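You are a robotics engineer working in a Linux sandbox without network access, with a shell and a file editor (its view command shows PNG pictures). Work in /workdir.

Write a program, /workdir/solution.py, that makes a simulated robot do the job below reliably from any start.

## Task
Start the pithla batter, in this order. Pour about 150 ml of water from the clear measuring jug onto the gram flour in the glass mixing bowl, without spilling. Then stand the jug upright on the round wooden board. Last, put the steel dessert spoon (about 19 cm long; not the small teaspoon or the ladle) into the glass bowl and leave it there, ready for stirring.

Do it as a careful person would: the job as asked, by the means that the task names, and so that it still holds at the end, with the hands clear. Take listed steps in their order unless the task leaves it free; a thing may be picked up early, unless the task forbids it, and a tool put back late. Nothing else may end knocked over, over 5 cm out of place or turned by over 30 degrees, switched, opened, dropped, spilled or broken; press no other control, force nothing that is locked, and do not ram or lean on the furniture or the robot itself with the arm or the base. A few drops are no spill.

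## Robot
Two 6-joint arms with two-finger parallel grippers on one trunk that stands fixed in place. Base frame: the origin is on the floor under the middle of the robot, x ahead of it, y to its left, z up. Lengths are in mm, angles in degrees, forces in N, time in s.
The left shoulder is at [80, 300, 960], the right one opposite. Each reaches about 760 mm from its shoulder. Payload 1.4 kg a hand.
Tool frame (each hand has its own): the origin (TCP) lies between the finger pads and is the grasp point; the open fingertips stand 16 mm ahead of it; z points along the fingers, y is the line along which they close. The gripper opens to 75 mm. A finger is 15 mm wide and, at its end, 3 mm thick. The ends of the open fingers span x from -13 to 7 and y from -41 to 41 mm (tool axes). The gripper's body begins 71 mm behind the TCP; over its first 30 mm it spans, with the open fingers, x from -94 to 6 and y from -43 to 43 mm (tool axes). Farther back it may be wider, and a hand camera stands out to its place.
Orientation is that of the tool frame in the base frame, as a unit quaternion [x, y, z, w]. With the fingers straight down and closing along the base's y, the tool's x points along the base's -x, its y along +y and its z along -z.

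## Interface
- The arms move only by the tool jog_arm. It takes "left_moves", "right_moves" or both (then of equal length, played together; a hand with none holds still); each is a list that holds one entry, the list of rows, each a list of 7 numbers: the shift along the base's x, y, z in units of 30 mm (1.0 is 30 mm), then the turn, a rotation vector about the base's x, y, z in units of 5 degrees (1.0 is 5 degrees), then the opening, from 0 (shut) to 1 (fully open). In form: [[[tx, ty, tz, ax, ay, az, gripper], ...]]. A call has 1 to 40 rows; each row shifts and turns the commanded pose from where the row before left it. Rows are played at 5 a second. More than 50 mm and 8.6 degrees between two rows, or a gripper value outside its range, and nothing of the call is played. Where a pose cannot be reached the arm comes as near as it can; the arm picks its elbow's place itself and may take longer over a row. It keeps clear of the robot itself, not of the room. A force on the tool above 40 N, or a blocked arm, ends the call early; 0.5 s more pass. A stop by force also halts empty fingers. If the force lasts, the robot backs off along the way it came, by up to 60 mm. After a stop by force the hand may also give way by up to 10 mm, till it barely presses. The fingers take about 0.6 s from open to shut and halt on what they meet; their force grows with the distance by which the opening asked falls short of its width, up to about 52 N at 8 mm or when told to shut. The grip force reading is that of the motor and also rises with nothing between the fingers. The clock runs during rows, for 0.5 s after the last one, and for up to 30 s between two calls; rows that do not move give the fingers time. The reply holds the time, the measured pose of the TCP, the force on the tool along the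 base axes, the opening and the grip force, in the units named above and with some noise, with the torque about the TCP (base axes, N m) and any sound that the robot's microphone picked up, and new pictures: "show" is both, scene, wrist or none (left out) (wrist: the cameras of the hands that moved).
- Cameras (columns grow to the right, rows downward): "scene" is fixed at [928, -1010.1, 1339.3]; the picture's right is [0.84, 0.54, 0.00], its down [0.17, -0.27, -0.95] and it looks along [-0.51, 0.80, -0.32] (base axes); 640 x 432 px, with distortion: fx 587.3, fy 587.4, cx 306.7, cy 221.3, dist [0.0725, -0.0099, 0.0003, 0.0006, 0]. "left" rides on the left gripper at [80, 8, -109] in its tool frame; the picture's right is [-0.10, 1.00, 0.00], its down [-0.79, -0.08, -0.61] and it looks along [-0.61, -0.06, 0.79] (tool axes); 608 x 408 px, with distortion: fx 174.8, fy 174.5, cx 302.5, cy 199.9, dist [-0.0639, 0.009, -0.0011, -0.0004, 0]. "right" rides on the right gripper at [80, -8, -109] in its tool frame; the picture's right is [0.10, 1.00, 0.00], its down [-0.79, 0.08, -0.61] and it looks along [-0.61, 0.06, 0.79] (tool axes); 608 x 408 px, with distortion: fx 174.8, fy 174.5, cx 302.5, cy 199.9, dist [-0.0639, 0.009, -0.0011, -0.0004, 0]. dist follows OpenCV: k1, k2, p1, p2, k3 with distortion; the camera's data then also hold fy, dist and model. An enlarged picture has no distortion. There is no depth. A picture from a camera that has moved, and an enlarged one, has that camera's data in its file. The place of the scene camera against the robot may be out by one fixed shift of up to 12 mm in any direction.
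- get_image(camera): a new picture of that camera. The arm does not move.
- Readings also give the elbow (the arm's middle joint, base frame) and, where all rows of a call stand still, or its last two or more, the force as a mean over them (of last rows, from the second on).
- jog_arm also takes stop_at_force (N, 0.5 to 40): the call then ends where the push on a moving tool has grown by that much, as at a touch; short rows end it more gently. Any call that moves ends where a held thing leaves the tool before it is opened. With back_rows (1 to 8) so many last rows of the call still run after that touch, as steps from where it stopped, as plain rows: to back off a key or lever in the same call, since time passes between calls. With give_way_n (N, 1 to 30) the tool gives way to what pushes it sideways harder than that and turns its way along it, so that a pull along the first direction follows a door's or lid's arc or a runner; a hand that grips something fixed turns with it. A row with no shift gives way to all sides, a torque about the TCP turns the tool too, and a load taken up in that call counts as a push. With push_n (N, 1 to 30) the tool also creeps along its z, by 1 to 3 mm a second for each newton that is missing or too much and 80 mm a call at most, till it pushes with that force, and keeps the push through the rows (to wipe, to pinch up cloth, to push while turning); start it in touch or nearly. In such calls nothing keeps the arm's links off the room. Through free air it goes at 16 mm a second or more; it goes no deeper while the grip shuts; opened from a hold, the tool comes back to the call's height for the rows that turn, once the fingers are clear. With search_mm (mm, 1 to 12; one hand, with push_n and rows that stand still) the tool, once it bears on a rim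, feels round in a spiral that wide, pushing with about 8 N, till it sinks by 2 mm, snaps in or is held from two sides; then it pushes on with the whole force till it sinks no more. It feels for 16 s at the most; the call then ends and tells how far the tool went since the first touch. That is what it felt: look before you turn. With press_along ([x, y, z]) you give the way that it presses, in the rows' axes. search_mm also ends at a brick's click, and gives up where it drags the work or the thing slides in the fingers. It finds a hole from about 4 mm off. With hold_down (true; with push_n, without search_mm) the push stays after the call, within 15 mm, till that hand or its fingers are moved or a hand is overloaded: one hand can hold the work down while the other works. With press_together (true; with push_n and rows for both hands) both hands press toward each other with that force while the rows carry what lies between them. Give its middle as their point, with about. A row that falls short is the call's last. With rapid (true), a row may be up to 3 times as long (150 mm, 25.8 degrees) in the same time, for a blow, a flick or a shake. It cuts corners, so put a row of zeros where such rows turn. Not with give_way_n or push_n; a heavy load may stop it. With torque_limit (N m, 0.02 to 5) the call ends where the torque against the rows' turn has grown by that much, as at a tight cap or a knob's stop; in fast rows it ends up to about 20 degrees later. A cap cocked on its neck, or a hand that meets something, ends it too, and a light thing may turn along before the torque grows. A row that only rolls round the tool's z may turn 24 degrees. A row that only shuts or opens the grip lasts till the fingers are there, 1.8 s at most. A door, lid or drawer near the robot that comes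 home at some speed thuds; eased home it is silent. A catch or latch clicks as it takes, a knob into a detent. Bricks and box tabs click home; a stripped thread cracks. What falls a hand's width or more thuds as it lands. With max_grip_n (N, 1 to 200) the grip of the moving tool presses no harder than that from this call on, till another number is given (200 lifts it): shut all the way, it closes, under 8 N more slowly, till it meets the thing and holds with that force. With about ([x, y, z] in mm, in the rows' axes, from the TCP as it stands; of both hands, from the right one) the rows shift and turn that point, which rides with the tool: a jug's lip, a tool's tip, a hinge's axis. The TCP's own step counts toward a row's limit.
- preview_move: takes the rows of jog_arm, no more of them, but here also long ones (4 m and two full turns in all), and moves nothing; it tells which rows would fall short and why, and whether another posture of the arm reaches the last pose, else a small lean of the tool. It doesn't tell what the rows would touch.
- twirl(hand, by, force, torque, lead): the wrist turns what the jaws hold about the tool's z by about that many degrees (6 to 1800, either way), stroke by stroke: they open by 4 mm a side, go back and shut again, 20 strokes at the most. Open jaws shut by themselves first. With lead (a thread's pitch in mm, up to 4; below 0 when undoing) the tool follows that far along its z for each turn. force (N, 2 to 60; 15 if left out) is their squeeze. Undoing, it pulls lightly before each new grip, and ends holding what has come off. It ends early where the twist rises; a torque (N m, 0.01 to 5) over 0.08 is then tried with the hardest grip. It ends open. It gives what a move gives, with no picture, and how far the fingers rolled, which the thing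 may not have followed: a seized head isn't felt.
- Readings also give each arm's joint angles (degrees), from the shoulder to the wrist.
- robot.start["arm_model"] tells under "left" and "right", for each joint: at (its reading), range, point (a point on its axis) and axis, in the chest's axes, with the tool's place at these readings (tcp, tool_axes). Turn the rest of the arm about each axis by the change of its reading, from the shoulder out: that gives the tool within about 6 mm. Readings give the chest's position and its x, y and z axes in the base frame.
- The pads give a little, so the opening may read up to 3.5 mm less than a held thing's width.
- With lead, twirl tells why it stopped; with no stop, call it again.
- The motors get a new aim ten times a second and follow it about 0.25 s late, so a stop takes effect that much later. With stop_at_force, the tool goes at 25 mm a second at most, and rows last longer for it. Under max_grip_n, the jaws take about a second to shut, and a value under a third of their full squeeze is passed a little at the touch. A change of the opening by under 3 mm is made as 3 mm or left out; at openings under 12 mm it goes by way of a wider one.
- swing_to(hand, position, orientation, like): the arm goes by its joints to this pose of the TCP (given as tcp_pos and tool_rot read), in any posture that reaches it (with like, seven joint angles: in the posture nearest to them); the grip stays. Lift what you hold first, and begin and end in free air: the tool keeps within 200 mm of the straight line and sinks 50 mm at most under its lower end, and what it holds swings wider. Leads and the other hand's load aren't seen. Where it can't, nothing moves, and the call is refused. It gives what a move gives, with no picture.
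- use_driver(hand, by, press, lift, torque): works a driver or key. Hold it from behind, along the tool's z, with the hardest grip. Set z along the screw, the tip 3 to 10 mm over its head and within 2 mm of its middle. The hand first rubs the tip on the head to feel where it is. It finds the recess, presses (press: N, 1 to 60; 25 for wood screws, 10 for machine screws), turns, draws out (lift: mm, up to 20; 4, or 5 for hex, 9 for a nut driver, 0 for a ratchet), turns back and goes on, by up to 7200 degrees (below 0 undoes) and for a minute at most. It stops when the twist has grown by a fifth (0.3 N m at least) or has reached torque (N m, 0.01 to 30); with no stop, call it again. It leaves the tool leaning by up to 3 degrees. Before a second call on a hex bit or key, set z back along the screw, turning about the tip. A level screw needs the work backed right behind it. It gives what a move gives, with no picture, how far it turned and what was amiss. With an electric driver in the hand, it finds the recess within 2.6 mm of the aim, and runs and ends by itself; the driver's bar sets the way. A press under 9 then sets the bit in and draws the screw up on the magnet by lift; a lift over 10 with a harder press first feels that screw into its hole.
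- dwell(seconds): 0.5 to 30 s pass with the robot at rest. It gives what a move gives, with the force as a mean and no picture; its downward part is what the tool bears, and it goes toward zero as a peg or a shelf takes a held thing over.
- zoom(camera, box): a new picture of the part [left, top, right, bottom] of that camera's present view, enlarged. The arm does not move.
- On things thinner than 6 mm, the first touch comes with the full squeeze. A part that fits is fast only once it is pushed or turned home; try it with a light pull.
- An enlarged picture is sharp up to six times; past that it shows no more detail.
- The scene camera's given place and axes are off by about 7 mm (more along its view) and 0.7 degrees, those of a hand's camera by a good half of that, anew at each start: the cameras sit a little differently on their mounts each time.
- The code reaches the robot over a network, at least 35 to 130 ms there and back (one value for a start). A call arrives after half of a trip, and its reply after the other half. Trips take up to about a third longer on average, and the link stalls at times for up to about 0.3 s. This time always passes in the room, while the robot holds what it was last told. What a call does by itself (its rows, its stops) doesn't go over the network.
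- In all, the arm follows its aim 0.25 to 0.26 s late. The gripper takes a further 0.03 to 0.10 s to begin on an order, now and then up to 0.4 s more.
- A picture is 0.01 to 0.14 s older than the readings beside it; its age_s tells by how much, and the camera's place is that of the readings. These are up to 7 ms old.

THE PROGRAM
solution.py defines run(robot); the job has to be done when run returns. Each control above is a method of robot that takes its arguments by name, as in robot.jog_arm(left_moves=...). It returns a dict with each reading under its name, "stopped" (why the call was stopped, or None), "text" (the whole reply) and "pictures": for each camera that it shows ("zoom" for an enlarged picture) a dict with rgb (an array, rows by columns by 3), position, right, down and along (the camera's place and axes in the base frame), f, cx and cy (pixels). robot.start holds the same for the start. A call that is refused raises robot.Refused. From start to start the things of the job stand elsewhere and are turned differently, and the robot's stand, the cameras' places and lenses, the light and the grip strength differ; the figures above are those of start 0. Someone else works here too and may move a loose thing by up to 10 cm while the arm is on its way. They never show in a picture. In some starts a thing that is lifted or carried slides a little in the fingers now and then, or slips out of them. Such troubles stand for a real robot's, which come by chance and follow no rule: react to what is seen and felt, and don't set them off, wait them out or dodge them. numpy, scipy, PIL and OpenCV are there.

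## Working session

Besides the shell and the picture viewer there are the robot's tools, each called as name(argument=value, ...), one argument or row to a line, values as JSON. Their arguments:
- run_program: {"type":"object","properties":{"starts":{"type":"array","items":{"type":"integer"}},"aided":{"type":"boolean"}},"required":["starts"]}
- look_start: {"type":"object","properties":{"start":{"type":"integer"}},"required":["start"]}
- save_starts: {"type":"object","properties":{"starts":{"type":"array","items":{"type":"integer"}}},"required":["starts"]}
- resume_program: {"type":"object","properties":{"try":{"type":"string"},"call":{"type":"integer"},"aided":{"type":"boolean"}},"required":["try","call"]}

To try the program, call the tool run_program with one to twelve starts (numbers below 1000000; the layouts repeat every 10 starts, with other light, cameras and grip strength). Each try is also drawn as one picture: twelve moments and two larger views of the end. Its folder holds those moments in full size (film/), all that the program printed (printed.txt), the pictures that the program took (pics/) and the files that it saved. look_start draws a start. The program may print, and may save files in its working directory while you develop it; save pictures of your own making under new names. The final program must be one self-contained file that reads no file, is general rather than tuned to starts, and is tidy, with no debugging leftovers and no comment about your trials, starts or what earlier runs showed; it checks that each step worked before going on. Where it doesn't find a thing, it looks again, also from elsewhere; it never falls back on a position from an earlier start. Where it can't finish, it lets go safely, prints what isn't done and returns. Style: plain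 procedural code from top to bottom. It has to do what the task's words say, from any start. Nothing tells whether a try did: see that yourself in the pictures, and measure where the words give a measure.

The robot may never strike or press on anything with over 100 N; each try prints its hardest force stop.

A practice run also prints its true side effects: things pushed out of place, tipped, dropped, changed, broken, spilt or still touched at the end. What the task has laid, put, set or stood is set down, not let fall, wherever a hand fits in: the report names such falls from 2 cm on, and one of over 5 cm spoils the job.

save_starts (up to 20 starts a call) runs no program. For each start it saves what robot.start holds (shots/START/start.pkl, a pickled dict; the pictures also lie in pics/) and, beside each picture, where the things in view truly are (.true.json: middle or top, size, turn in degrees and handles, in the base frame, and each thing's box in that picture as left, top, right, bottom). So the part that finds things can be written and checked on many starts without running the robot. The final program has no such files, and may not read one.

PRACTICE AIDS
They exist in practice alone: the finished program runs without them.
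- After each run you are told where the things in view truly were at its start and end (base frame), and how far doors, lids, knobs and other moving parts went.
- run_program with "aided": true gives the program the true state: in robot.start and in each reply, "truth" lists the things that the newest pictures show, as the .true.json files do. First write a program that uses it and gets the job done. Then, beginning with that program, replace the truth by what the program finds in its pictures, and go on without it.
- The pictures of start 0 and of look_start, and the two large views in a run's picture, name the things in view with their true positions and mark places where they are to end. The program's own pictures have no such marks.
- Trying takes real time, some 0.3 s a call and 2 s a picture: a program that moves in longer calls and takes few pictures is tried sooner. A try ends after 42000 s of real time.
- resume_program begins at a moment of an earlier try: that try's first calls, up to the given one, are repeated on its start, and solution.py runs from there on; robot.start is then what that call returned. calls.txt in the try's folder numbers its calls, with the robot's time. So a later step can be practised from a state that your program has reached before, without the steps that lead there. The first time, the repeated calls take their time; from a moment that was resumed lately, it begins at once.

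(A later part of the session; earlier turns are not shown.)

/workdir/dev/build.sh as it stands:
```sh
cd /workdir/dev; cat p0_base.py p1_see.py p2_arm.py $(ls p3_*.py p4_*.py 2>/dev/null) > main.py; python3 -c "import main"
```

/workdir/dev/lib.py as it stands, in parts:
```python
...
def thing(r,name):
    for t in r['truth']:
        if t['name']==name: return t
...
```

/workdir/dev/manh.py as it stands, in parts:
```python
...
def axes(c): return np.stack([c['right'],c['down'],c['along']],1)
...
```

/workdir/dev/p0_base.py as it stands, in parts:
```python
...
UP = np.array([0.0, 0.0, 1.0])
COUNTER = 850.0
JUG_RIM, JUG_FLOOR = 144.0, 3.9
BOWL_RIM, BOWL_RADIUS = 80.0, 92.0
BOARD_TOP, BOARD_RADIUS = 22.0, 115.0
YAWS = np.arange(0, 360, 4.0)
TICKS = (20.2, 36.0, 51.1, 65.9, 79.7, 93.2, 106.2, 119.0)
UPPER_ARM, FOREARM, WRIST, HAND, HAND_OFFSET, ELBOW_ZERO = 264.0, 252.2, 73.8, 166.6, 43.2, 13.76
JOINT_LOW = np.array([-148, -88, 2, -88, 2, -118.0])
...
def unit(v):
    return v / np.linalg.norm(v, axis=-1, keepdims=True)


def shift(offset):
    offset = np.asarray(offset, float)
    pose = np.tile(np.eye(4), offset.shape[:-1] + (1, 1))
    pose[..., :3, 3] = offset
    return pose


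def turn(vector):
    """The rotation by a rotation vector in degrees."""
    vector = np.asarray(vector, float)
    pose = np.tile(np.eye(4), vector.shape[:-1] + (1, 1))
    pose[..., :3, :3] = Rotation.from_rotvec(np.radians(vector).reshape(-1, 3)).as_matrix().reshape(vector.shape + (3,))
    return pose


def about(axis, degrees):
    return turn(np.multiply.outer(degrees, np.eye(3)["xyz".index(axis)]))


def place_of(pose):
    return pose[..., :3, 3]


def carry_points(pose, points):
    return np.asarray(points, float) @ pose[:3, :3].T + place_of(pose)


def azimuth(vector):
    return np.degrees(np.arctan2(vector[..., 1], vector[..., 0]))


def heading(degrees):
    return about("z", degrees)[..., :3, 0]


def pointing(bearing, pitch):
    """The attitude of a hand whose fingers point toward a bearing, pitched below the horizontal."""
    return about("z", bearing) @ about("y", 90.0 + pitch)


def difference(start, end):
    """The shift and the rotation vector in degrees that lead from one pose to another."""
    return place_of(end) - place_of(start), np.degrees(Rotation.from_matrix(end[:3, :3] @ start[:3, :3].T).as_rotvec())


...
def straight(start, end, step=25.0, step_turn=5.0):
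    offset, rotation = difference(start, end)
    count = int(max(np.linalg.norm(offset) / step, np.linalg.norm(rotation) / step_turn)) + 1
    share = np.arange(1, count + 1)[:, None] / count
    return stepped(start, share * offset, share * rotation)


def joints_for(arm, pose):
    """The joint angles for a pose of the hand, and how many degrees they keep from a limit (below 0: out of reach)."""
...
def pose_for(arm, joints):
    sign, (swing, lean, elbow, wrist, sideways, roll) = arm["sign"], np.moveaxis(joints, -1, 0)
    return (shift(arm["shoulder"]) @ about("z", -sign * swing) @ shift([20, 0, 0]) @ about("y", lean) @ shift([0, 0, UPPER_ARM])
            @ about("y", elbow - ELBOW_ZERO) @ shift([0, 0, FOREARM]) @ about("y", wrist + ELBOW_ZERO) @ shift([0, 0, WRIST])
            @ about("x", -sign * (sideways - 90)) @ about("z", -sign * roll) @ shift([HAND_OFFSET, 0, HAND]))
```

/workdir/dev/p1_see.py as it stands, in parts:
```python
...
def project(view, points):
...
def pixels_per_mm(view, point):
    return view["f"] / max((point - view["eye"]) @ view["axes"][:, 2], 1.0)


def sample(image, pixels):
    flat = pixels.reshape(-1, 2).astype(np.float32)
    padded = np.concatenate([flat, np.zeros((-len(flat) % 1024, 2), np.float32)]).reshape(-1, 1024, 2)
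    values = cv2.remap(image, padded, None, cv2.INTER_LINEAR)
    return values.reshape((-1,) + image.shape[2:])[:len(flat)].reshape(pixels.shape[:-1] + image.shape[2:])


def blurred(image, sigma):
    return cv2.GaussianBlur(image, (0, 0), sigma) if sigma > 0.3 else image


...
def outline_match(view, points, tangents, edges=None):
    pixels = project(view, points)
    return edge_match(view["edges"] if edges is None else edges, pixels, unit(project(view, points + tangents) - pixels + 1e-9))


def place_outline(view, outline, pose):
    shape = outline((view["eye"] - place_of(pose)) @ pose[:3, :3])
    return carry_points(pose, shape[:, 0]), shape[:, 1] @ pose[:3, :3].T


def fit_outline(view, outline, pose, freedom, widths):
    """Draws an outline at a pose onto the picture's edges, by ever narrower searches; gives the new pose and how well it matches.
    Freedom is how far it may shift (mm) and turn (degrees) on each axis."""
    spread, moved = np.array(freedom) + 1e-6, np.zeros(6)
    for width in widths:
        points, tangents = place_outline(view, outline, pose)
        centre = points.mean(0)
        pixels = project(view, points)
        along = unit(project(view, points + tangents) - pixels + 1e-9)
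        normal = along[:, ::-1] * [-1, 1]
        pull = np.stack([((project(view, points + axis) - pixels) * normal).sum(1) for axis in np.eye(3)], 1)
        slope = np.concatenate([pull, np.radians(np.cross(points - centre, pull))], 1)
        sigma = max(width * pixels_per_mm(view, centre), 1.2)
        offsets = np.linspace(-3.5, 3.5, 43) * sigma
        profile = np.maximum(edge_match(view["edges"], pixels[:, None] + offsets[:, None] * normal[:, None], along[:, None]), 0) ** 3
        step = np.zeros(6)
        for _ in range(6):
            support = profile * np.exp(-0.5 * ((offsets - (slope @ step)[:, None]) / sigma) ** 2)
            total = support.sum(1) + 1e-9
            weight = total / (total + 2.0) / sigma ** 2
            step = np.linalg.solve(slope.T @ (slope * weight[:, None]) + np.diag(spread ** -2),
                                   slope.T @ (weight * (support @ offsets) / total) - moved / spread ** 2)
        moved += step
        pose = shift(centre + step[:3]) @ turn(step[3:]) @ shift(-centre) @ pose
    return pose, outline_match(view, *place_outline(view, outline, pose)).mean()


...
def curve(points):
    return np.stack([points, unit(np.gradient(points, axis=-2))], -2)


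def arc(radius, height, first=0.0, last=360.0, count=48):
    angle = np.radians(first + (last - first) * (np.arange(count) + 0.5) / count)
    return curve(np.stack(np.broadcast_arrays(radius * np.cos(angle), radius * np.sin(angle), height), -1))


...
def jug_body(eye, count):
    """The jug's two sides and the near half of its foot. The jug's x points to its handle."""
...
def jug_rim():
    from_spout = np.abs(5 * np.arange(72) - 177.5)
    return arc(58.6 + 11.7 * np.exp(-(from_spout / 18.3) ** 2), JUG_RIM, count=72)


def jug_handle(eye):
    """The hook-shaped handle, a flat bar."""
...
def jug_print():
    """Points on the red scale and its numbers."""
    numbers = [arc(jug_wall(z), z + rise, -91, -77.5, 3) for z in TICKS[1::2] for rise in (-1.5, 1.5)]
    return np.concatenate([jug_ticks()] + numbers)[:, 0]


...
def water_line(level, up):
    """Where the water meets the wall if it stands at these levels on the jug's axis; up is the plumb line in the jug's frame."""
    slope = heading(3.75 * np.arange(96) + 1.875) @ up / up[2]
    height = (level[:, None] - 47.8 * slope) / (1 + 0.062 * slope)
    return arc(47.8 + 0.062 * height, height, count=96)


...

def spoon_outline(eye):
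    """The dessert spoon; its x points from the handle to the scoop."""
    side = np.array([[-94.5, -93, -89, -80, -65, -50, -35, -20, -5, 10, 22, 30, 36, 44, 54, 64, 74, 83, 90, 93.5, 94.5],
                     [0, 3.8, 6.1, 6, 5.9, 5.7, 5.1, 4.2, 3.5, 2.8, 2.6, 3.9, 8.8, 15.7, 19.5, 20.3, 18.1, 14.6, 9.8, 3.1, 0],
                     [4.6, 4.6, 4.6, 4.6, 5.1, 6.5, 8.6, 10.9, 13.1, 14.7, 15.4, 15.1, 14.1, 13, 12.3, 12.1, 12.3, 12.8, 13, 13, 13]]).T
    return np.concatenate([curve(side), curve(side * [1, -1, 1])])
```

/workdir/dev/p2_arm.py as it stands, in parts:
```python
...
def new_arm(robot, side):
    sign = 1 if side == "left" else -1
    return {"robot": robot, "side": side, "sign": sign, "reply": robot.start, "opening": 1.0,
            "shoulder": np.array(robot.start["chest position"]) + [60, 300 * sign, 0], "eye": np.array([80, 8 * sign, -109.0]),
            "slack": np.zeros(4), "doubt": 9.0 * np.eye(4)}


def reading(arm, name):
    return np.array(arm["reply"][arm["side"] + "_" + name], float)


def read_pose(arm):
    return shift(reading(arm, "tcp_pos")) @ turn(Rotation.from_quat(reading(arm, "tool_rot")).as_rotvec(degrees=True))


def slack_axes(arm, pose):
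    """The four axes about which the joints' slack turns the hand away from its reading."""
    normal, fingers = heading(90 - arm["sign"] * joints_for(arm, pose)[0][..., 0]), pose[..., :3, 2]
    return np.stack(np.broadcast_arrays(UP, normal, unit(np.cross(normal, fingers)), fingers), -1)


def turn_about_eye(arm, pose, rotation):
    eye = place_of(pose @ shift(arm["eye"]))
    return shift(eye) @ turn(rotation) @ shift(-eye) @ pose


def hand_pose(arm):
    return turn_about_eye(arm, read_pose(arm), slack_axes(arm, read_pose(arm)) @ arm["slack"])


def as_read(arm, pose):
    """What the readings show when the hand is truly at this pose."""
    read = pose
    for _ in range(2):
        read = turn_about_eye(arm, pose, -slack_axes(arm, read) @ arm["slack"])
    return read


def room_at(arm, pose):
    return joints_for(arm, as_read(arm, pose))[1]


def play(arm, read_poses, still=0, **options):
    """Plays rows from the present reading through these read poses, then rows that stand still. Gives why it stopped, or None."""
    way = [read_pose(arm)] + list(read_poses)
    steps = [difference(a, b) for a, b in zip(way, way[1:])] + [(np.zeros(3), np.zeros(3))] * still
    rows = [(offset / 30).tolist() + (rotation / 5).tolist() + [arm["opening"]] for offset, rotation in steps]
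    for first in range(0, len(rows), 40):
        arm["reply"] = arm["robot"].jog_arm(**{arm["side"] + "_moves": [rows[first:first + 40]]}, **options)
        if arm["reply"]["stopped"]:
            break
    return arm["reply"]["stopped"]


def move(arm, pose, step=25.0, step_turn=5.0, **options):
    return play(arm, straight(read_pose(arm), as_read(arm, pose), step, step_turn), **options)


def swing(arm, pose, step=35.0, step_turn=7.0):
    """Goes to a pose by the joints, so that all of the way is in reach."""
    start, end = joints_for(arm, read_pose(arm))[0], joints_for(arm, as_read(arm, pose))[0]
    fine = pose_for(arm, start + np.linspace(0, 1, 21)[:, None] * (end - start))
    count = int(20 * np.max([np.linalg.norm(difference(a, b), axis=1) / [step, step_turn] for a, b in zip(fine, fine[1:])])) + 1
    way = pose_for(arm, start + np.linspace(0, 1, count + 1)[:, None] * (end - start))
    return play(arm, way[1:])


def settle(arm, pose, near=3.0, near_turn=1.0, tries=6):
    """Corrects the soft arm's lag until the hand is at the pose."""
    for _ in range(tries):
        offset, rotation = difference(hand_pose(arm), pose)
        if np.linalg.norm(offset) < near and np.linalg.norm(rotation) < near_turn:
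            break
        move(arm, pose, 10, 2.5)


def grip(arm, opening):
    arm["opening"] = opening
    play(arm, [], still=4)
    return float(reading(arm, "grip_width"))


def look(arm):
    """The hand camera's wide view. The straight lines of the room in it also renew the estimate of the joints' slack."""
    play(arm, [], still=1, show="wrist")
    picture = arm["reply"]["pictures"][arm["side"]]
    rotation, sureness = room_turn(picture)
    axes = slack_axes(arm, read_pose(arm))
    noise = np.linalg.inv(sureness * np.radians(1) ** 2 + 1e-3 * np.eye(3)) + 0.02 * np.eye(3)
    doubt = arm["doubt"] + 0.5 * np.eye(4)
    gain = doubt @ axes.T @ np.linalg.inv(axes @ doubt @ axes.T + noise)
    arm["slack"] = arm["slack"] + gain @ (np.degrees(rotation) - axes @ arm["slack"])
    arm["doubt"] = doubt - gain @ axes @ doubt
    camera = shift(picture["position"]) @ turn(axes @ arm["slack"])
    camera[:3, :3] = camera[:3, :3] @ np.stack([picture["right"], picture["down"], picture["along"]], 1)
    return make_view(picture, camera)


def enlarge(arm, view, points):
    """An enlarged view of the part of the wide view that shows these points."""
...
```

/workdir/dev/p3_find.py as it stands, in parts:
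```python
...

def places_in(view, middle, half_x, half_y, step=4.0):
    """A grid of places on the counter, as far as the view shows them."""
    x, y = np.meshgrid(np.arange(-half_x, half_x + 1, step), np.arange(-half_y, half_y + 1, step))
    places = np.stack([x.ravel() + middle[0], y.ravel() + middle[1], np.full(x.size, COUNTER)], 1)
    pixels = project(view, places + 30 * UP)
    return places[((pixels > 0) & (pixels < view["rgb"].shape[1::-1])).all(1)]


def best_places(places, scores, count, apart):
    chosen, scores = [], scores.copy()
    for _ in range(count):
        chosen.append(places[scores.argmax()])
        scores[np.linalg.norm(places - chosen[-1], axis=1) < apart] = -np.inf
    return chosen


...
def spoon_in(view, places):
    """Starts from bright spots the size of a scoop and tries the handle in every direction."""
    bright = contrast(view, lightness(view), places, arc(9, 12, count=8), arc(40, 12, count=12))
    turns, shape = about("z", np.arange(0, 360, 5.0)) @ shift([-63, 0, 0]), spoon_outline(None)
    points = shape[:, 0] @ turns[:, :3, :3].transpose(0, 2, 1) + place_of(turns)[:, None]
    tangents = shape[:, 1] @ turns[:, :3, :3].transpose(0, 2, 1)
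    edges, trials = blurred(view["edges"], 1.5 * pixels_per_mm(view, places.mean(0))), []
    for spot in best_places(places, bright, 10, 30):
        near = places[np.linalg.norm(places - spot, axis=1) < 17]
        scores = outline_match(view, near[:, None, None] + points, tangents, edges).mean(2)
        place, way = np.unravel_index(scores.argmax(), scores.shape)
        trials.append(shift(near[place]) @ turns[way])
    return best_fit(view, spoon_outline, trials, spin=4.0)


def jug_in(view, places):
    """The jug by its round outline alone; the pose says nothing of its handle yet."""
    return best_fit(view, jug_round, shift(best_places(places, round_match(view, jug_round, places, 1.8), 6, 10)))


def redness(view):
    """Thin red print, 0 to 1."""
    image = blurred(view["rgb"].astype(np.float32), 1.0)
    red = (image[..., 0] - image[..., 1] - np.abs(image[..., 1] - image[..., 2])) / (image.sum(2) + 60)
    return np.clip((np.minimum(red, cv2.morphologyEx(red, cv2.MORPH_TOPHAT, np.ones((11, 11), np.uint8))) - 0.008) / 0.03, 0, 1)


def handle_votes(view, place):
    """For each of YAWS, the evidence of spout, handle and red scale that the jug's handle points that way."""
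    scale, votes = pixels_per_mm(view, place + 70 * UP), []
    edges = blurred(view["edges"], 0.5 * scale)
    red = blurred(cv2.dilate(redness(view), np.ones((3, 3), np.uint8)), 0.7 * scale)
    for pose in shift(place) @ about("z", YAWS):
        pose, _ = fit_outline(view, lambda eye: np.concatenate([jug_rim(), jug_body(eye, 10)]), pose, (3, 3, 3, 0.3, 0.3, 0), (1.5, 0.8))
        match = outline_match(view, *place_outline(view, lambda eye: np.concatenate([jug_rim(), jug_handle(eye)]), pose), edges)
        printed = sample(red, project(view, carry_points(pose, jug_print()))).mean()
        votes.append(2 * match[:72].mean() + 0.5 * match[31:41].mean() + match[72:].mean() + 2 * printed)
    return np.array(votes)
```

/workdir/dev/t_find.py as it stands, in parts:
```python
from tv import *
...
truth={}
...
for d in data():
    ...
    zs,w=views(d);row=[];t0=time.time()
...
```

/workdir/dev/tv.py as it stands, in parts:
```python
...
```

```bash
cd /workdir/dev
python3 - <<'E'
s=open('p1_see.py').read()
s=s.replace('''    Freedom is how far it may shift (mm) and turn (degrees) on each axis."""''','''    Freedom is how far it may shift (mm) and turn (degrees) on each of its own axes."""''')
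s=s.replace('''        pull = np.stack([((project(view, points + axis) - pixels) * normal).sum(1) for axis in np.eye(3)], 1)
        slope = np.concatenate([pull, np.radians(np.cross(points - centre, pull))], 1)
''','''        frame = pose[:3, :3]
        pull = np.stack([((project(view, points + axis) - pixels) * normal).sum(1) for axis in frame.T], 1)
        slope = np.concatenate([pull, np.radians(np.cross((points - centre) @ frame, pull))], 1)
''')
s=s.replace("pose = shift(centre + step[:3]) @ turn(step[3:]) @ shift(-centre) @ pose","pose = shift(centre + frame @ step[:3]) @ turn(frame @ step[3:]) @ shift(-centre) @ pose")
a=s.index('def spoon_outline')
s=s[:a]+'''def spoon_outline(eye):
    """The dessert spoon. Its frame lies under the middle of the scoop, with x pointing away from the handle."""
    side = np.array([[-157.5, -156, -152, -143, -128, -113, -98, -83, -68, -53, -41, -33, -27, -19, -9, 1, 11, 20, 27, 30.5, 31.5],
                     [0, 3.8, 6.1, 6, 5.9, 5.7, 5.1, 4.2, 3.5, 2.8, 2.6, 3.9, 8.8, 15.7, 19.5, 20.3, 18.1, 14.6, 9.8, 3.1, 0],
                     [4.6, 4.6, 4.6, 4.6, 5.1, 6.5, 8.6, 10.9, 13.1, 14.7, 15.4, 15.1, 14.1, 13, 12.3, 12.1, 12.3, 12.8, 13, 13, 13]]).T
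    return np.concatenate([curve(side), curve(side * [1, -1, 1])])
'''
open('p1_see.py','w').write(s)
s=open('p3_find.py').read()
s=s.replace('''    turns, shape = about("z", np.arange(0, 360, 5.0)) @ shift([-63, 0, 0]), spoon_outline(None)
    points = shape[:, 0] @ turns[:, :3, :3].transpose(0, 2, 1) + place_of(turns)[:, None]
    tangents = shape[:, 1] @ turns[:, :3, :3].transpose(0, 2, 1)
''','''    turns = about("z", np.arange(0, 360, 3.0))
    points, tangents = np.einsum("tij,pkj->ktpi", turns[:, :3, :3], spoon_outline(None))
''').replace("best_places(places, bright, 10, 30)","best_places(places, bright, 10, 30)").replace("< 17]","< 14]")
s=s.replace('''    for _ in range(count):
        chosen.append(places[scores.argmax()])''','''    while len(chosen) < count and scores.max() > -np.inf:
        chosen.append(places[scores.argmax()])''')
a=s.index('def handle_votes')
s=s[:a]+'''def turned_jug(view, pose, turns):
    """The jug turned by whichever of these angles its spout, handle and red scale speak for, and the lead over unlike angles."""
    scale, fits, votes = pixels_per_mm(view, carry_points(pose, 70 * UP)), [], []
    edges = blurred(view["edges"], 0.5 * scale)
    red = blurred(cv2.dilate(redness(view), np.ones((3, 3), np.uint8)), 0.7 * scale)
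    for trial in pose @ about("z", turns):
        trial, _ = fit_outline(view, lambda eye: np.concatenate([jug_rim(), jug_body(eye, 10)]), trial, (3, 3, 3, 0.3, 0.3, 0), (1.5, 0.8))
        match = outline_match(view, *place_outline(view, lambda eye: np.concatenate([jug_rim(), jug_handle(eye)]), trial), edges)
        printed = sample(red, project(view, carry_points(trial, jug_print()))).mean()
        fits.append(trial)
        votes.append(2 * match[:72].mean() + 0.5 * match[31:41].mean() + match[72:].mean() + 2 * printed)
    best = np.argmax(votes)
    unlike = np.abs((turns - turns[best] + 180) % 360 - 180) > 25
    return fits[best], votes[best] - np.max(votes, where=unlike, initial=0)


def follow_jug(view, pose, lean):
    """The jug near where it is expected, and how well it matches; it may lean by about so many degrees from that."""
    pose, _ = fit_outline(view, jug_outline, pose, (8, 8, 6, lean, lean, 0), (6, 4, 3, 2, 1.5, 1))
    pose, _ = turned_jug(view, pose, np.arange(-15, 15.1, 1.5))
    return fit_outline(view, jug_outline, pose, (3, 3, 3, lean / 2, lean / 2, 0), (2, 1.5, 1, 0.7, 0.5, 0.5))


def water_in(view, jug):
    """The millilitres in the upright jug, by the water line against the scale."""
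    levels = np.arange(10, 110, 0.2)
    lines = water_line(levels, jug[2, :3])
    match = outline_match(view, carry_points(jug, lines[..., 0, :]), lines[..., 1, :] @ jug[:3, :3].T).mean(1)
    if match.max() < 0.3:
        raise RuntimeError("the water line could not be read")
    return np.interp(levels[match.argmax()], (JUG_FLOOR,) + TICKS, 125 * np.arange(9))


def around(pose, radius, height):
    """Points on an upright cylinder round a thing."""
    return carry_points(pose, np.concatenate([arc(radius, 0.0, count=12), arc(radius, height, count=12)])[:, 0])


def spot(arm, name, middle, half_x, half_y, board=None):
    """Looks for a thing from where the hand is: guesses in the wide view, each checked in an enlarged one. Gives its pose or None."""
    finder, enough, radius, height = {"board": (board_in, 0.7, 135, 22), "bowl": (bowl_in, 0.55, 115, 80),
                                      "jug": (jug_in, 0.52, 115, 144), "spoon": (spoon_in, 0.78, 170, 15)}[name]
    wide = look(arm)
    places = places_in(wide, middle, half_x, half_y, board)
    for _ in range(3):
        if len(places) < 10:
            break
        guess, _ = finder(wide, places)
        view = enlarge(arm, wide, around(guess, radius, height))
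        near = places_in(view, place_of(guess), 20, 20, board)
        pose, match = finder(view, near) if len(near) else (guess, 0)
        if match > enough:
            pose, lead = turned_jug(view, pose, np.arange(0, 360, 4.0)) if name == "jug" else (pose, 1)
            return pose if lead > 0.25 else None
        places = places[flat_distance(places, place_of(guess)) > 40]
    return None
'''
s=s.replace('''def places_in(view, middle, half_x, half_y, step=4.0):
    """A grid of places on the counter, as far as the view shows them."""
    x, y = np.meshgrid(np.arange(-half_x, half_x + 1, step), np.arange(-half_y, half_y + 1, step))
    places = np.stack([x.ravel() + middle[0], y.ravel() + middle[1], np.full(x.size, COUNTER)], 1)
''','''def places_in(view, middle, half_x, half_y, board=None):
    """A grid of places on the counter, or on the board where that lies, as far as the view shows them."""
    x, y = np.meshgrid(np.arange(-half_x, half_x + 1, 4.0), np.arange(-half_y, half_y + 1, 4.0))
    places = np.stack([x.ravel() + middle[0], y.ravel() + middle[1], np.full(x.size, COUNTER)], 1)
    if board is not None:
        places[flat_distance(places, board) < BOARD_RADIUS, 2] += BOARD_TOP
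''')
open('p3_find.py','w').write(s)
s=open('p0_base.py').read()
s=s.replace('''def azimuth(vector):''','''def flat_distance(points, point):
    return np.linalg.norm((points - point)[..., :2], axis=-1)


def azimuth(vector):''').replace("YAWS = np.arange(0, 360, 4.0)\n","")
open('p0_base.py','w').write(s)

s=open('p2_arm.py').read()
a=s.index('def play(');b=s.index('def look(')
s=s[:a]+'''def play(arm, read_poses, still=0, **options):
    """Plays rows from the present reading through these read poses, then rows that stand still."""
    way = [read_pose(arm)]
    for pose in read_poses:
        way.extend(straight(way[-1], pose, 45, 8))
    steps = [difference(a, b) for a, b in zip(way, way[1:])] + [(np.zeros(3), np.zeros(3))] * still
    rows = [(offset / 30).tolist() + (rotation / 5).tolist() + [arm["opening"]] for offset, rotation in steps]
    for first in range(0, len(rows), 40):
        arm["reply"] = arm["robot"].jog_arm(**{arm["side"] + "_moves": [rows[first:first + 40]]}, **options)
        if arm["held"] and reading(arm, "grip_width") < 1.5:
            lost, arm["held"] = arm["held"], None
            raise RuntimeError(f"the {lost} slipped out of the fingers")
        if arm["reply"]["stopped"]:
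            raise RuntimeError(f"the {arm['side']} arm was stopped: {arm['reply']['stopped']}")


def move(arm, pose, step=25.0, step_turn=5.0):
    play(arm, straight(read_pose(arm), as_read(arm, pose), step, step_turn))


def swing(arm, pose, step=35.0, step_turn=7.0):
    """Goes to a pose by the joints, so that all of the way is in reach."""
    start, end = joints_for(arm, read_pose(arm))[0], joints_for(arm, as_read(arm, pose))[0]
    fine = pose_for(arm, start + np.linspace(0, 1, 21)[:, None] * (end - start))
    count = int(20 * np.max([np.linalg.norm(difference(a, b), axis=1) / [step, step_turn] for a, b in zip(fine, fine[1:])])) + 1
    play(arm, pose_for(arm, start + np.linspace(0, 1, count + 1)[1:, None] * (end - start)))


def settle(arm, pose, near=3.0, near_turn=1.0):
    """Corrects the soft arm's lag until the hand is at the pose."""
    for _ in range(6):
        offset, rotation = difference(hand_pose(arm), pose)
        if np.linalg.norm(offset) < near and np.linalg.norm(rotation) < near_turn:
            return
        move(arm, pose, 10, 2.5)
    if np.linalg.norm(difference(hand_pose(arm), pose)[0]) > near + 10:
        raise RuntimeError(f"the {arm['side']} hand did not get to its place")


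def touch_down(arm, depth, press):
    """Lowers the hand, by depth at the most, until it has stood still while its aim sank by press. Gives whether it did."""
    heights, count = [read_pose(arm)[2, 3]], round(press / 3)
    while heights[0] - heights[-1] < depth and len(heights) < depth:
        play(arm, [shift(-3 * UP) @ read_pose(arm)])
        heights.append(read_pose(arm)[2, 3])
        if len(heights) > count + 2 and heights[-1 - count] - heights[-1] < 0.2 * press:
            return True
    return False


def grip(arm, opening):
    arm["opening"] = opening
    play(arm, [], still=4)
    return float(reading(arm, "grip_width"))


def raised(arm, pose, height):
    """The pose lifted by this height, and drawn toward the robot as far as the arm's reach asks for."""
    pulls = np.arange(0, 151, 15.0)
    trials = shift(np.outer(pulls, [-1, 0, 0]) + height * UP) @ pose
    return trials[np.argmax(np.minimum(room_at(arm, trials), 14) - pulls / 100)]


def home(arm):
    return shift([280, 280 * arm["sign"], 1150]) @ pointing(-10 * arm["sign"], 52)


def go_home(arm):
    pose = hand_pose(arm)
    if pose[2, 3] < 1040:
        move(arm, raised(arm, pose, 1060 - pose[2, 3]))
    arm["opening"] = 1.0
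    swing(arm, home(arm))


'''+s[b:]
s=s.replace('''"reply": robot.start, "opening": 1.0,''','''"reply": robot.start, "opening": 1.0, "held": None, "grasp": np.eye(4),''')
s=s.replace('''        read = turn_about_eye(arm, pose, -slack_axes(arm, read) @ arm["slack"])''','''        read = turn_about_eye(arm, pose, -slack_axes(arm, read) @ arm["slack"])''')
open('p2_arm.py','w').write(s)
E
cat >> p3_find.py <<'E'


def viewpoint(arm, target, aside):
    """A pose from which the hand's camera looks down at a target, from so many degrees to the side of the shoulder."""
    bearing = azimuth(target - arm["shoulder"]) + aside
    eyes = target - np.outer(np.arange(380, 700, 20.0), pointing(bearing, 45)[:3, 2])
    eyes[:, 2] = np.minimum(eyes[:, 2], 1200)
    trials = shift(eyes) @ pointing(bearing, 58) @ shift(-arm["eye"])
    room = np.where(arm["sign"] * trials[:, 1, 3] > -60, room_at(arm, trials), 0)
    return trials[np.argmax(room > 10)] if room.max() > 10 else home(arm)


def find(arms, name, board=None):
    """Searches the counter for a thing from the hands' home, then from other places. The hands end at home."""
    for across, aside in ((None, 0), (60, 0), (330, 0), (100, 25), (450, -25)):
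        for arm in arms:
            if across is not None:
                swing(arm, viewpoint(arm, np.array([530, across * arm["sign"], COUNTER]), aside * arm["sign"]))
            pose = spot(arm, name, (540, 180 * arm["sign"]), 220, 580, board)
            if across is not None:
                go_home(arm)
            if pose is not None:
                return pose
    raise RuntimeError(f"the {name} was not found")
E
cat > p4_jug.py <<'E'


# The jug. It is held by its wall, with one finger inside the rim.

def rim_grasp(angle, way, pitch):
    """The hand's pose in the jug's frame: at this angle from the handle, the fingers pointing along the rim one way or the other."""
    return shift(57 * heading(angle) + 131 * UP) @ pointing(angle + 93 * way, pitch) @ about("z", 2.5 * way)


def rim_grasps():
    """All grasps clear of spout and handle. The first is the one to pour with: the camera then faces the scale."""
    return np.array([rim_grasp(angle * way, way, 40) for way in (1, -1) for angle in (-40, -55, -70, -85, -100, -115, 50, 67, 85, 102, 120)])


def before_grasp(pose):
    """Where the open hand waits, up and back from a rim grasp."""
    return shift(48 * UP - 27 * heading(azimuth(pose[..., :3, 2]))) @ pose


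def strain(room):
    """The cost of working this close to the arm's limits, where handling the jug once more costs 1."""
    return (np.maximum(22 - room, 0) / 10) ** 2 + 20 * (room < 4)


def grasp_cost(arm, poses):
    aloft = np.max([room_at(arm, shift([-pull, 0, CARRY]) @ poses) for pull in (0, 60, 120)], 0)
    return strain(np.min([room_at(arm, poses), room_at(arm, before_grasp(poses)), room_at(arm, shift(30 * UP) @ poses), aloft + 4], 0))


def pouring(bowl, bearing, tilt):
    """The jug's pose when tilted toward a bearing: the spout over the bowl's middle, the wall just clear of its rim."""
    short = np.interp(tilt, (30, 45, 52), (75, 22, 10))
    height = np.interp(tilt, (30, 40, 50, 60, 70, 80), (200, 178, 150, 131, 117, 110))
    return shift([bowl[0], bowl[1], COUNTER + height]) @ about("z", bearing + 180) @ shift([short, 0, 0]) @ about("y", -tilt) @ shift(-SPOUT)


def pour_bearing(arm, grasp, bowl):
    """The direction to pour in that suits the arm best, and its cost."""
    bearings = np.arange(60, 166, 5.0)
    room = np.min([room_at(arm, pouring(bowl, bearings, tilt) @ grasp) for tilt in (35, 45, 55, 62, 69)], 0)
    costs = strain(room) + ((bearings - 100) / 70) ** 2
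    return bearings[costs.argmin()], costs.min()


def stands(things):
    """Poses in which the jug may be stood: on the board, and on the free counter between bowl and board.
    Gives them with their costs, and with which of them are on the board."""
    bowl, board, jug = things["bowl"], things["board"], place_of(things["jug"])
    on_line = bowl + np.outer(np.arange(175, 400, 25.0), unit((board - bowl) * [1, 1, 0]))
    places = np.concatenate([[board], on_line, [jug], (on_line + jug) / 2]) * [1, 1, 0] + COUNTER * UP
    places[0, 2] += BOARD_TOP
    poses = (shift(places)[:, None] @ about("z", np.arange(0, 360, 12.0))).reshape(-1, 4, 4)
    middle, handle, on_board = place_of(poses), place_of(poses @ shift([95, 0, 0])), poses[:, 2, 3] > COUNTER
    from_bowl = np.minimum(flat_distance(middle, bowl) - 58, flat_distance(handle, bowl) - 12) - BOWL_RADIUS
    from_board = np.minimum(flat_distance(middle, board) - 52, flat_distance(handle, board)) - BOARD_RADIUS
    gap = np.minimum(from_bowl, np.where(on_board, 40, from_board + 10))
    handle_to_the_back = np.maximum(poses[:, 0, 0] - 0.4, 0)
    return poses, (np.maximum(40 - gap, 0) / 30) ** 2 + 20 * (gap < 18) + (handle_to_the_back / 0.3) ** 2, on_board


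def plan(arms, things, poured):
    """Costs to the end of the jug's part: for each arm and grasp as the jug stands now, and for each stand that it may be put in.
    Also tells for which arms the first grasp is for pouring."""
    grasps, (poses, crowding, on_board) = rim_grasps(), stands(things)
    there = np.array([grasp_cost(arm, poses @ grasps[:, None]) for arm in arms])
    here = np.array([grasp_cost(arm, things["jug"] @ grasps) for arm in arms])
    rest = np.where(on_board, 0, np.inf)
    for _ in range(2):
        in_hand = 1 + (there + crowding + rest).min(2)
        rest = np.minimum(rest, (there + in_hand[..., None]).min((0, 1)))
    in_hand = 1 + (there + crowding + rest).min(2)
    pours = np.zeros(in_hand.shape, bool)
    if not poured:
        to_pour = in_hand[:, 0] + [pour_bearing(arm, grasps[0], things["bowl"])[1] for arm in arms]
        rest = np.where(on_board, np.inf, (there[:, 0] + to_pour[:, None]).min(0))
        in_hand = 1 + (there + crowding + rest).min(2)
        pours[:, 0] = to_pour <= in_hand[:, 0]
        in_hand[:, 0] = np.minimum(in_hand[:, 0], to_pour)
    which, grasp = np.unravel_index((here + in_hand).argmin(), here.shape)
    return {"arm": which, "grasp": grasps[grasp], "pours": pours[which, grasp], "cost": (here + in_hand).min(),
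            "stands": poses, "rest": crowding + rest, "on_board": on_board}


def see_jug(arm, expected, lean):
    wide = look(arm)
    expected = hand_pose(arm) @ np.linalg.inv(arm["grasp"]) if expected is None else expected
    view = enlarge(arm, wide, place_outline(wide, jug_outline, expected)[0])
    pose, match = follow_jug(view, expected, lean)
    if match < 0.36:
        raise RuntimeError("the jug was not where it was expected")
    return pose, view


def held_jug(arm):
    """The pose of the jug in the hand, and the view of it. Renews the grasp, in case the jug has slid."""
    jug, view = see_jug(arm, None, 4.0)
    arm["grasp"] = np.linalg.inv(jug) @ hand_pose(arm)
    return jug, view


def pick_jug(arm, jug, grasp):
    arm["opening"] = 0.48
    swing(arm, raised(arm, before_grasp(jug @ grasp), 45))
    jug, _ = see_jug(arm, jug, 0.3)
    move(arm, before_grasp(jug @ grasp), 15)
    settle(arm, before_grasp(jug @ grasp), 4, 1.5)
    jug, _ = see_jug(arm, jug, 0.3)
    move(arm, jug @ grasp, 10)
    settle(arm, jug @ grasp, 2.5)
    if not 3 < grip(arm, 0.0) < 9:
        raise RuntimeError("the fingers did not close on the jug's wall")
    arm.update(held="jug", grasp=grasp, stand=jug)
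    move(arm, shift(35 * UP) @ jug @ grasp, 7)
    held_jug(arm)
    carry_jug(arm, jug)


def carry_jug(arm, stand):
    """Brings the jug upright to carrying height over a stand."""
    start, end = hand_pose(arm) @ np.linalg.inv(arm["grasp"]), raised(arm, stand @ arm["grasp"], CARRY)
    play(arm, as_read(arm, straight(start, end @ np.linalg.inv(arm["grasp"]), 14, 3.5) @ arm["grasp"]))
    settle(arm, end, 8, 2)


def set_jug_down(arm, stand):
    move(arm, shift(30 * UP) @ stand @ arm["grasp"], 10, 2.5)
    held_jug(arm)
    settle(arm, shift(20 * UP) @ stand @ arm["grasp"], 4, 1)
    if not touch_down(arm, 36, 15):
        raise RuntimeError("the jug met nothing to stand on")
    arm["held"] = None
    grip(arm, 0.45)
    move(arm, before_grasp(hand_pose(arm)), 10)


def measure_water(arm):
    play(arm, [], still=6)
    jug, view = held_jug(arm)
    return water_in(view, jug)


def tilt_of(jug):
    return np.degrees(np.arccos(jug[2, 2]))


def check_bowl(watcher, things):
    """Has the free hand look whether the bowl has been moved."""
    seen = spot(watcher, "bowl", things["bowl"], 130, 130)
    moved = seen is not None and flat_distance(place_of(seen), things["bowl"]) > 25
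    if moved:
        things["bowl"] = place_of(seen)
    return moved


def tip_jug(arm, watcher, things, first, last):
    """Tips the jug over the bowl, slowly from the first tilt to the last, lets it run and tips it back. Gives the tilt reached."""
    def aim(tilt):
        return pouring(things["bowl"], bearing, tilt) @ arm["grasp"]

    check_bowl(watcher, things)
    bearing, _ = pour_bearing(arm, arm["grasp"], things["bowl"])
    swing(arm, aim(35), 14, 3.5)
    try:
        for tilt in np.linspace(35, first, 4)[1:]:
            move(arm, aim(tilt), 8, 2)
        held_jug(arm)
        settle(arm, aim(first), 5, 1)
        if check_bowl(watcher, things):
            return 0.0
        for tilt in np.linspace(first, last - 1.2, int(last - first) // 2 + 2)[1:]:
            move(arm, aim(tilt), 4, 0.7)
        for _ in range(4):
            reached = tilt_of(held_jug(arm)[0])
            if reached > last - 0.25:
                break
            move(arm, aim(last), 4, 0.5)
        play(arm, [], still=15)
        return max(reached, tilt_of(held_jug(arm)[0]))
    finally:
        if arm["held"]:
            now = tilt_of(hand_pose(arm) @ np.linalg.inv(arm["grasp"]))
            play(arm, [as_read(arm, aim(tilt)) for tilt in np.linspace(now, 35, 12)[1:]])
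            swing(arm, raised(arm, arm["stand"] @ arm["grasp"], CARRY), 14, 3.5)


def pour(arm, watcher, things, water):
    """Pours in stages and reads the scale in between; each stage corrects the table of how much the jug keeps at a tilt."""
    for _ in range(6):
        left = measure_water(arm)
        water.setdefault("full", left)
        water["poured"] = water["full"] - left
        if water["poured"] > WANTED - 12:
            return
        if water.get("tilt") and left < water["left"] - 10:
            water["bias"] = water["tilt"] - np.interp(left, KEPT, KEPT_TILT)
        elif water.get("tilt"):
            water["bias"] += 0.7
        share = WANTED if water["poured"] > 30 else 0.65 * WANTED
        first, last = np.interp([left, water["full"] - share], KEPT, KEPT_TILT) + water["bias"]
        water.update(left=left, tilt=None)
        water["tilt"] = tip_jug(arm, watcher, things, first - 5, last)
    raise RuntimeError("the water would not pour")


def handle_jug(arms, water):
    """Takes the jug up once: to pour, to stand it on the board, or to stand it so that one of these can be done.
    Gives whether the jug's part was already finished."""
    things = {"board": place_of(find(arms, "board")), "bowl": place_of(find(arms[::-1], "bowl"))}
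    things["jug"] = find(arms, "jug", things["board"])
    poured = water["poured"] > WANTED - 12
    if poured and flat_distance(place_of(things["jug"]), things["board"]) < 50:
        return True
    step = plan(arms, things, poured)
    arm, watcher = arms[step["arm"]], arms[1 - step["arm"]]
    if step["pours"]:
        seen = spot(arm, "bowl", things["bowl"], 130, 130)
        things["bowl"] = things["bowl"] if seen is None else place_of(seen)
    pick_jug(arm, things["jug"], step["grasp"])
    if step["pours"]:
        pour(arm, watcher, things, water)
        step = plan(arms, things, True)
    best = np.argmin(grasp_cost(arm, step["stands"] @ arm["grasp"]) + step["rest"])
    stand = step["stands"][best]
    carry_jug(arm, stand)
    arm["stand"] = stand
    set_jug_down(arm, stand)
    go_home(arm)
    return False
E
python3 - <<'E'
s=open('/workdir/dev/p0_base.py').read()
s=s.replace("UPPER_ARM,","""SPOUT = np.array([-71.0, 0.0, JUG_RIM])
KEPT = (82, 146, 256, 363, 483, 595, 800)
KEPT_TILT = (72.4, 68.0, 62.3, 57.4, 52.4, 47.4, 37.0)
WANTED = 150.0
CARRY = 95.0
UPPER_ARM,""",1)
open('/workdir/dev/p0_base.py','w').write(s)
E
sed -i 's/p4_\*.py/p4_*.py p5_*.py p6_*.py/' build.sh; sh build.sh
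cat > t_plan.py <<'E'
from tv import *
class Rb: start={'chest position':[0,0,960.]}
arms=[new_arm(Rb,'right'),new_arm(Rb,'left')]
LAY={0:((533,-189),88,(466,46),(512,-496),(522,350),158),1:((582,-15),-76,(570,201),(602,-325),(586,401),-46),2:((488,-65),32,(494,151),(522,-372),(494,457),-129),3:((458,25),14,(481,271),(484,-246),(476,510),130),4:((436,-158),-175,(455,92),(461,-502),(407,274),-1),5:((485,5),-15,(453,234),(503,-381),(479,517),81),6:((601,-129),-158,(570,99),(599,-405),(606,358),-26),8:((524,-254),-8,(493,-66),(550,-539),(490,102),24),9:((444,-58),87,(456,169),(518,-317),(447,447),-60)}
def sim(j,yaw,b,bd,verbose=True):
    th={'jug':shift([*j,850])@about('z',yaw)@shift([-13.5,0,0]),'bowl':np.array([*b,850.]),'board':np.array([*bd,850.])};poured=False;out=[];worst=0
    for k in range(6):
        st=plan(arms,th,poured);a=arms[st['arm']];G=st['grasp'];c0=grasp_cost(a,th['jug']@G);txt='%s az%.0f c%.1f'%(a['side'][0],azimuth((th['jug']@G)[:3,2]),c0);worst=max(worst,c0)
        if st['pours']:
            f,c=pour_bearing(a,G,th['bowl']);txt+=' POUR %.0f c%.1f'%(f,c);poured=True;st=plan(arms,th,True);worst=max(worst,c)
        gc=grasp_cost(a,st['stands']@G);i=np.argmin(gc+st['rest']);th['jug']=st['stands'][i];worst=max(worst,gc[i])
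        out.append(txt+' -> (%.0f,%.0f)%.0f c%.1f'%(*th['jug'][:2,3],azimuth(th['jug'][:3,0]),gc[i]))
        if poured and st['on_board'][i]: break
    return out,worst
if __name__=='__main__':
  for k,l in LAY.items():
    t=time.time();print(k,' | '.join(sim(*l[:4])[0]),'%.0fs'%(time.time()-t))
E
python3 t_plan.py
```

```text
0 r az80 c1.4 -> (496,-303)-48 c0.4 | r az5 c0.0 POUR 140 c0.4 -> (512,-496)-132 c0.0 2s
1 l az-23 c0.4 POUR 105 c0.0 -> (582,1)-108 c0.0 | r az57 c0.0 -> (602,-325)180 c0.0 2s
2 r az70 c0.0 -> (507,-99)-72 c0.0 | r az-19 c0.0 POUR 130 c0.2 -> (522,-372)-108 c0.0 2s
3 r az67 c0.0 -> (483,-4)-72 c0.0 | l az-19 c0.0 POUR 120 c0.2 -> (482,71)-132 c0.0 | r az11 c0.0 -> (484,-246)168 c0.0 3s
4 r az-32 c0.0 -> (457,-108)-84 c0.0 | r az-31 c0.0 POUR 140 c0.4 -> (461,-502)-132 c0.0 2s
5 r az38 c0.0 -> (471,10)-72 c0.0 | l az-19 c0.0 POUR 115 c0.1 -> (469,35)-144 c0.0 | r az-1 c0.0 -> (503,-381)156 c0.0 3s
6 r az7 c0.0 -> (600,-162)-96 c0.0 | r az-43 c0.0 POUR 125 c1.1 -> (599,-405)-108 c0.0 2s
8 r az45 c0.0 POUR 140 c0.4 -> (550,-539)-132 c0.0 2s
9 r az94 c0.0 -> (494,-129)-36 c0.5 | r az17 c0.0 POUR 135 c0.2 -> (518,-317)-108 c0.0 2s
```

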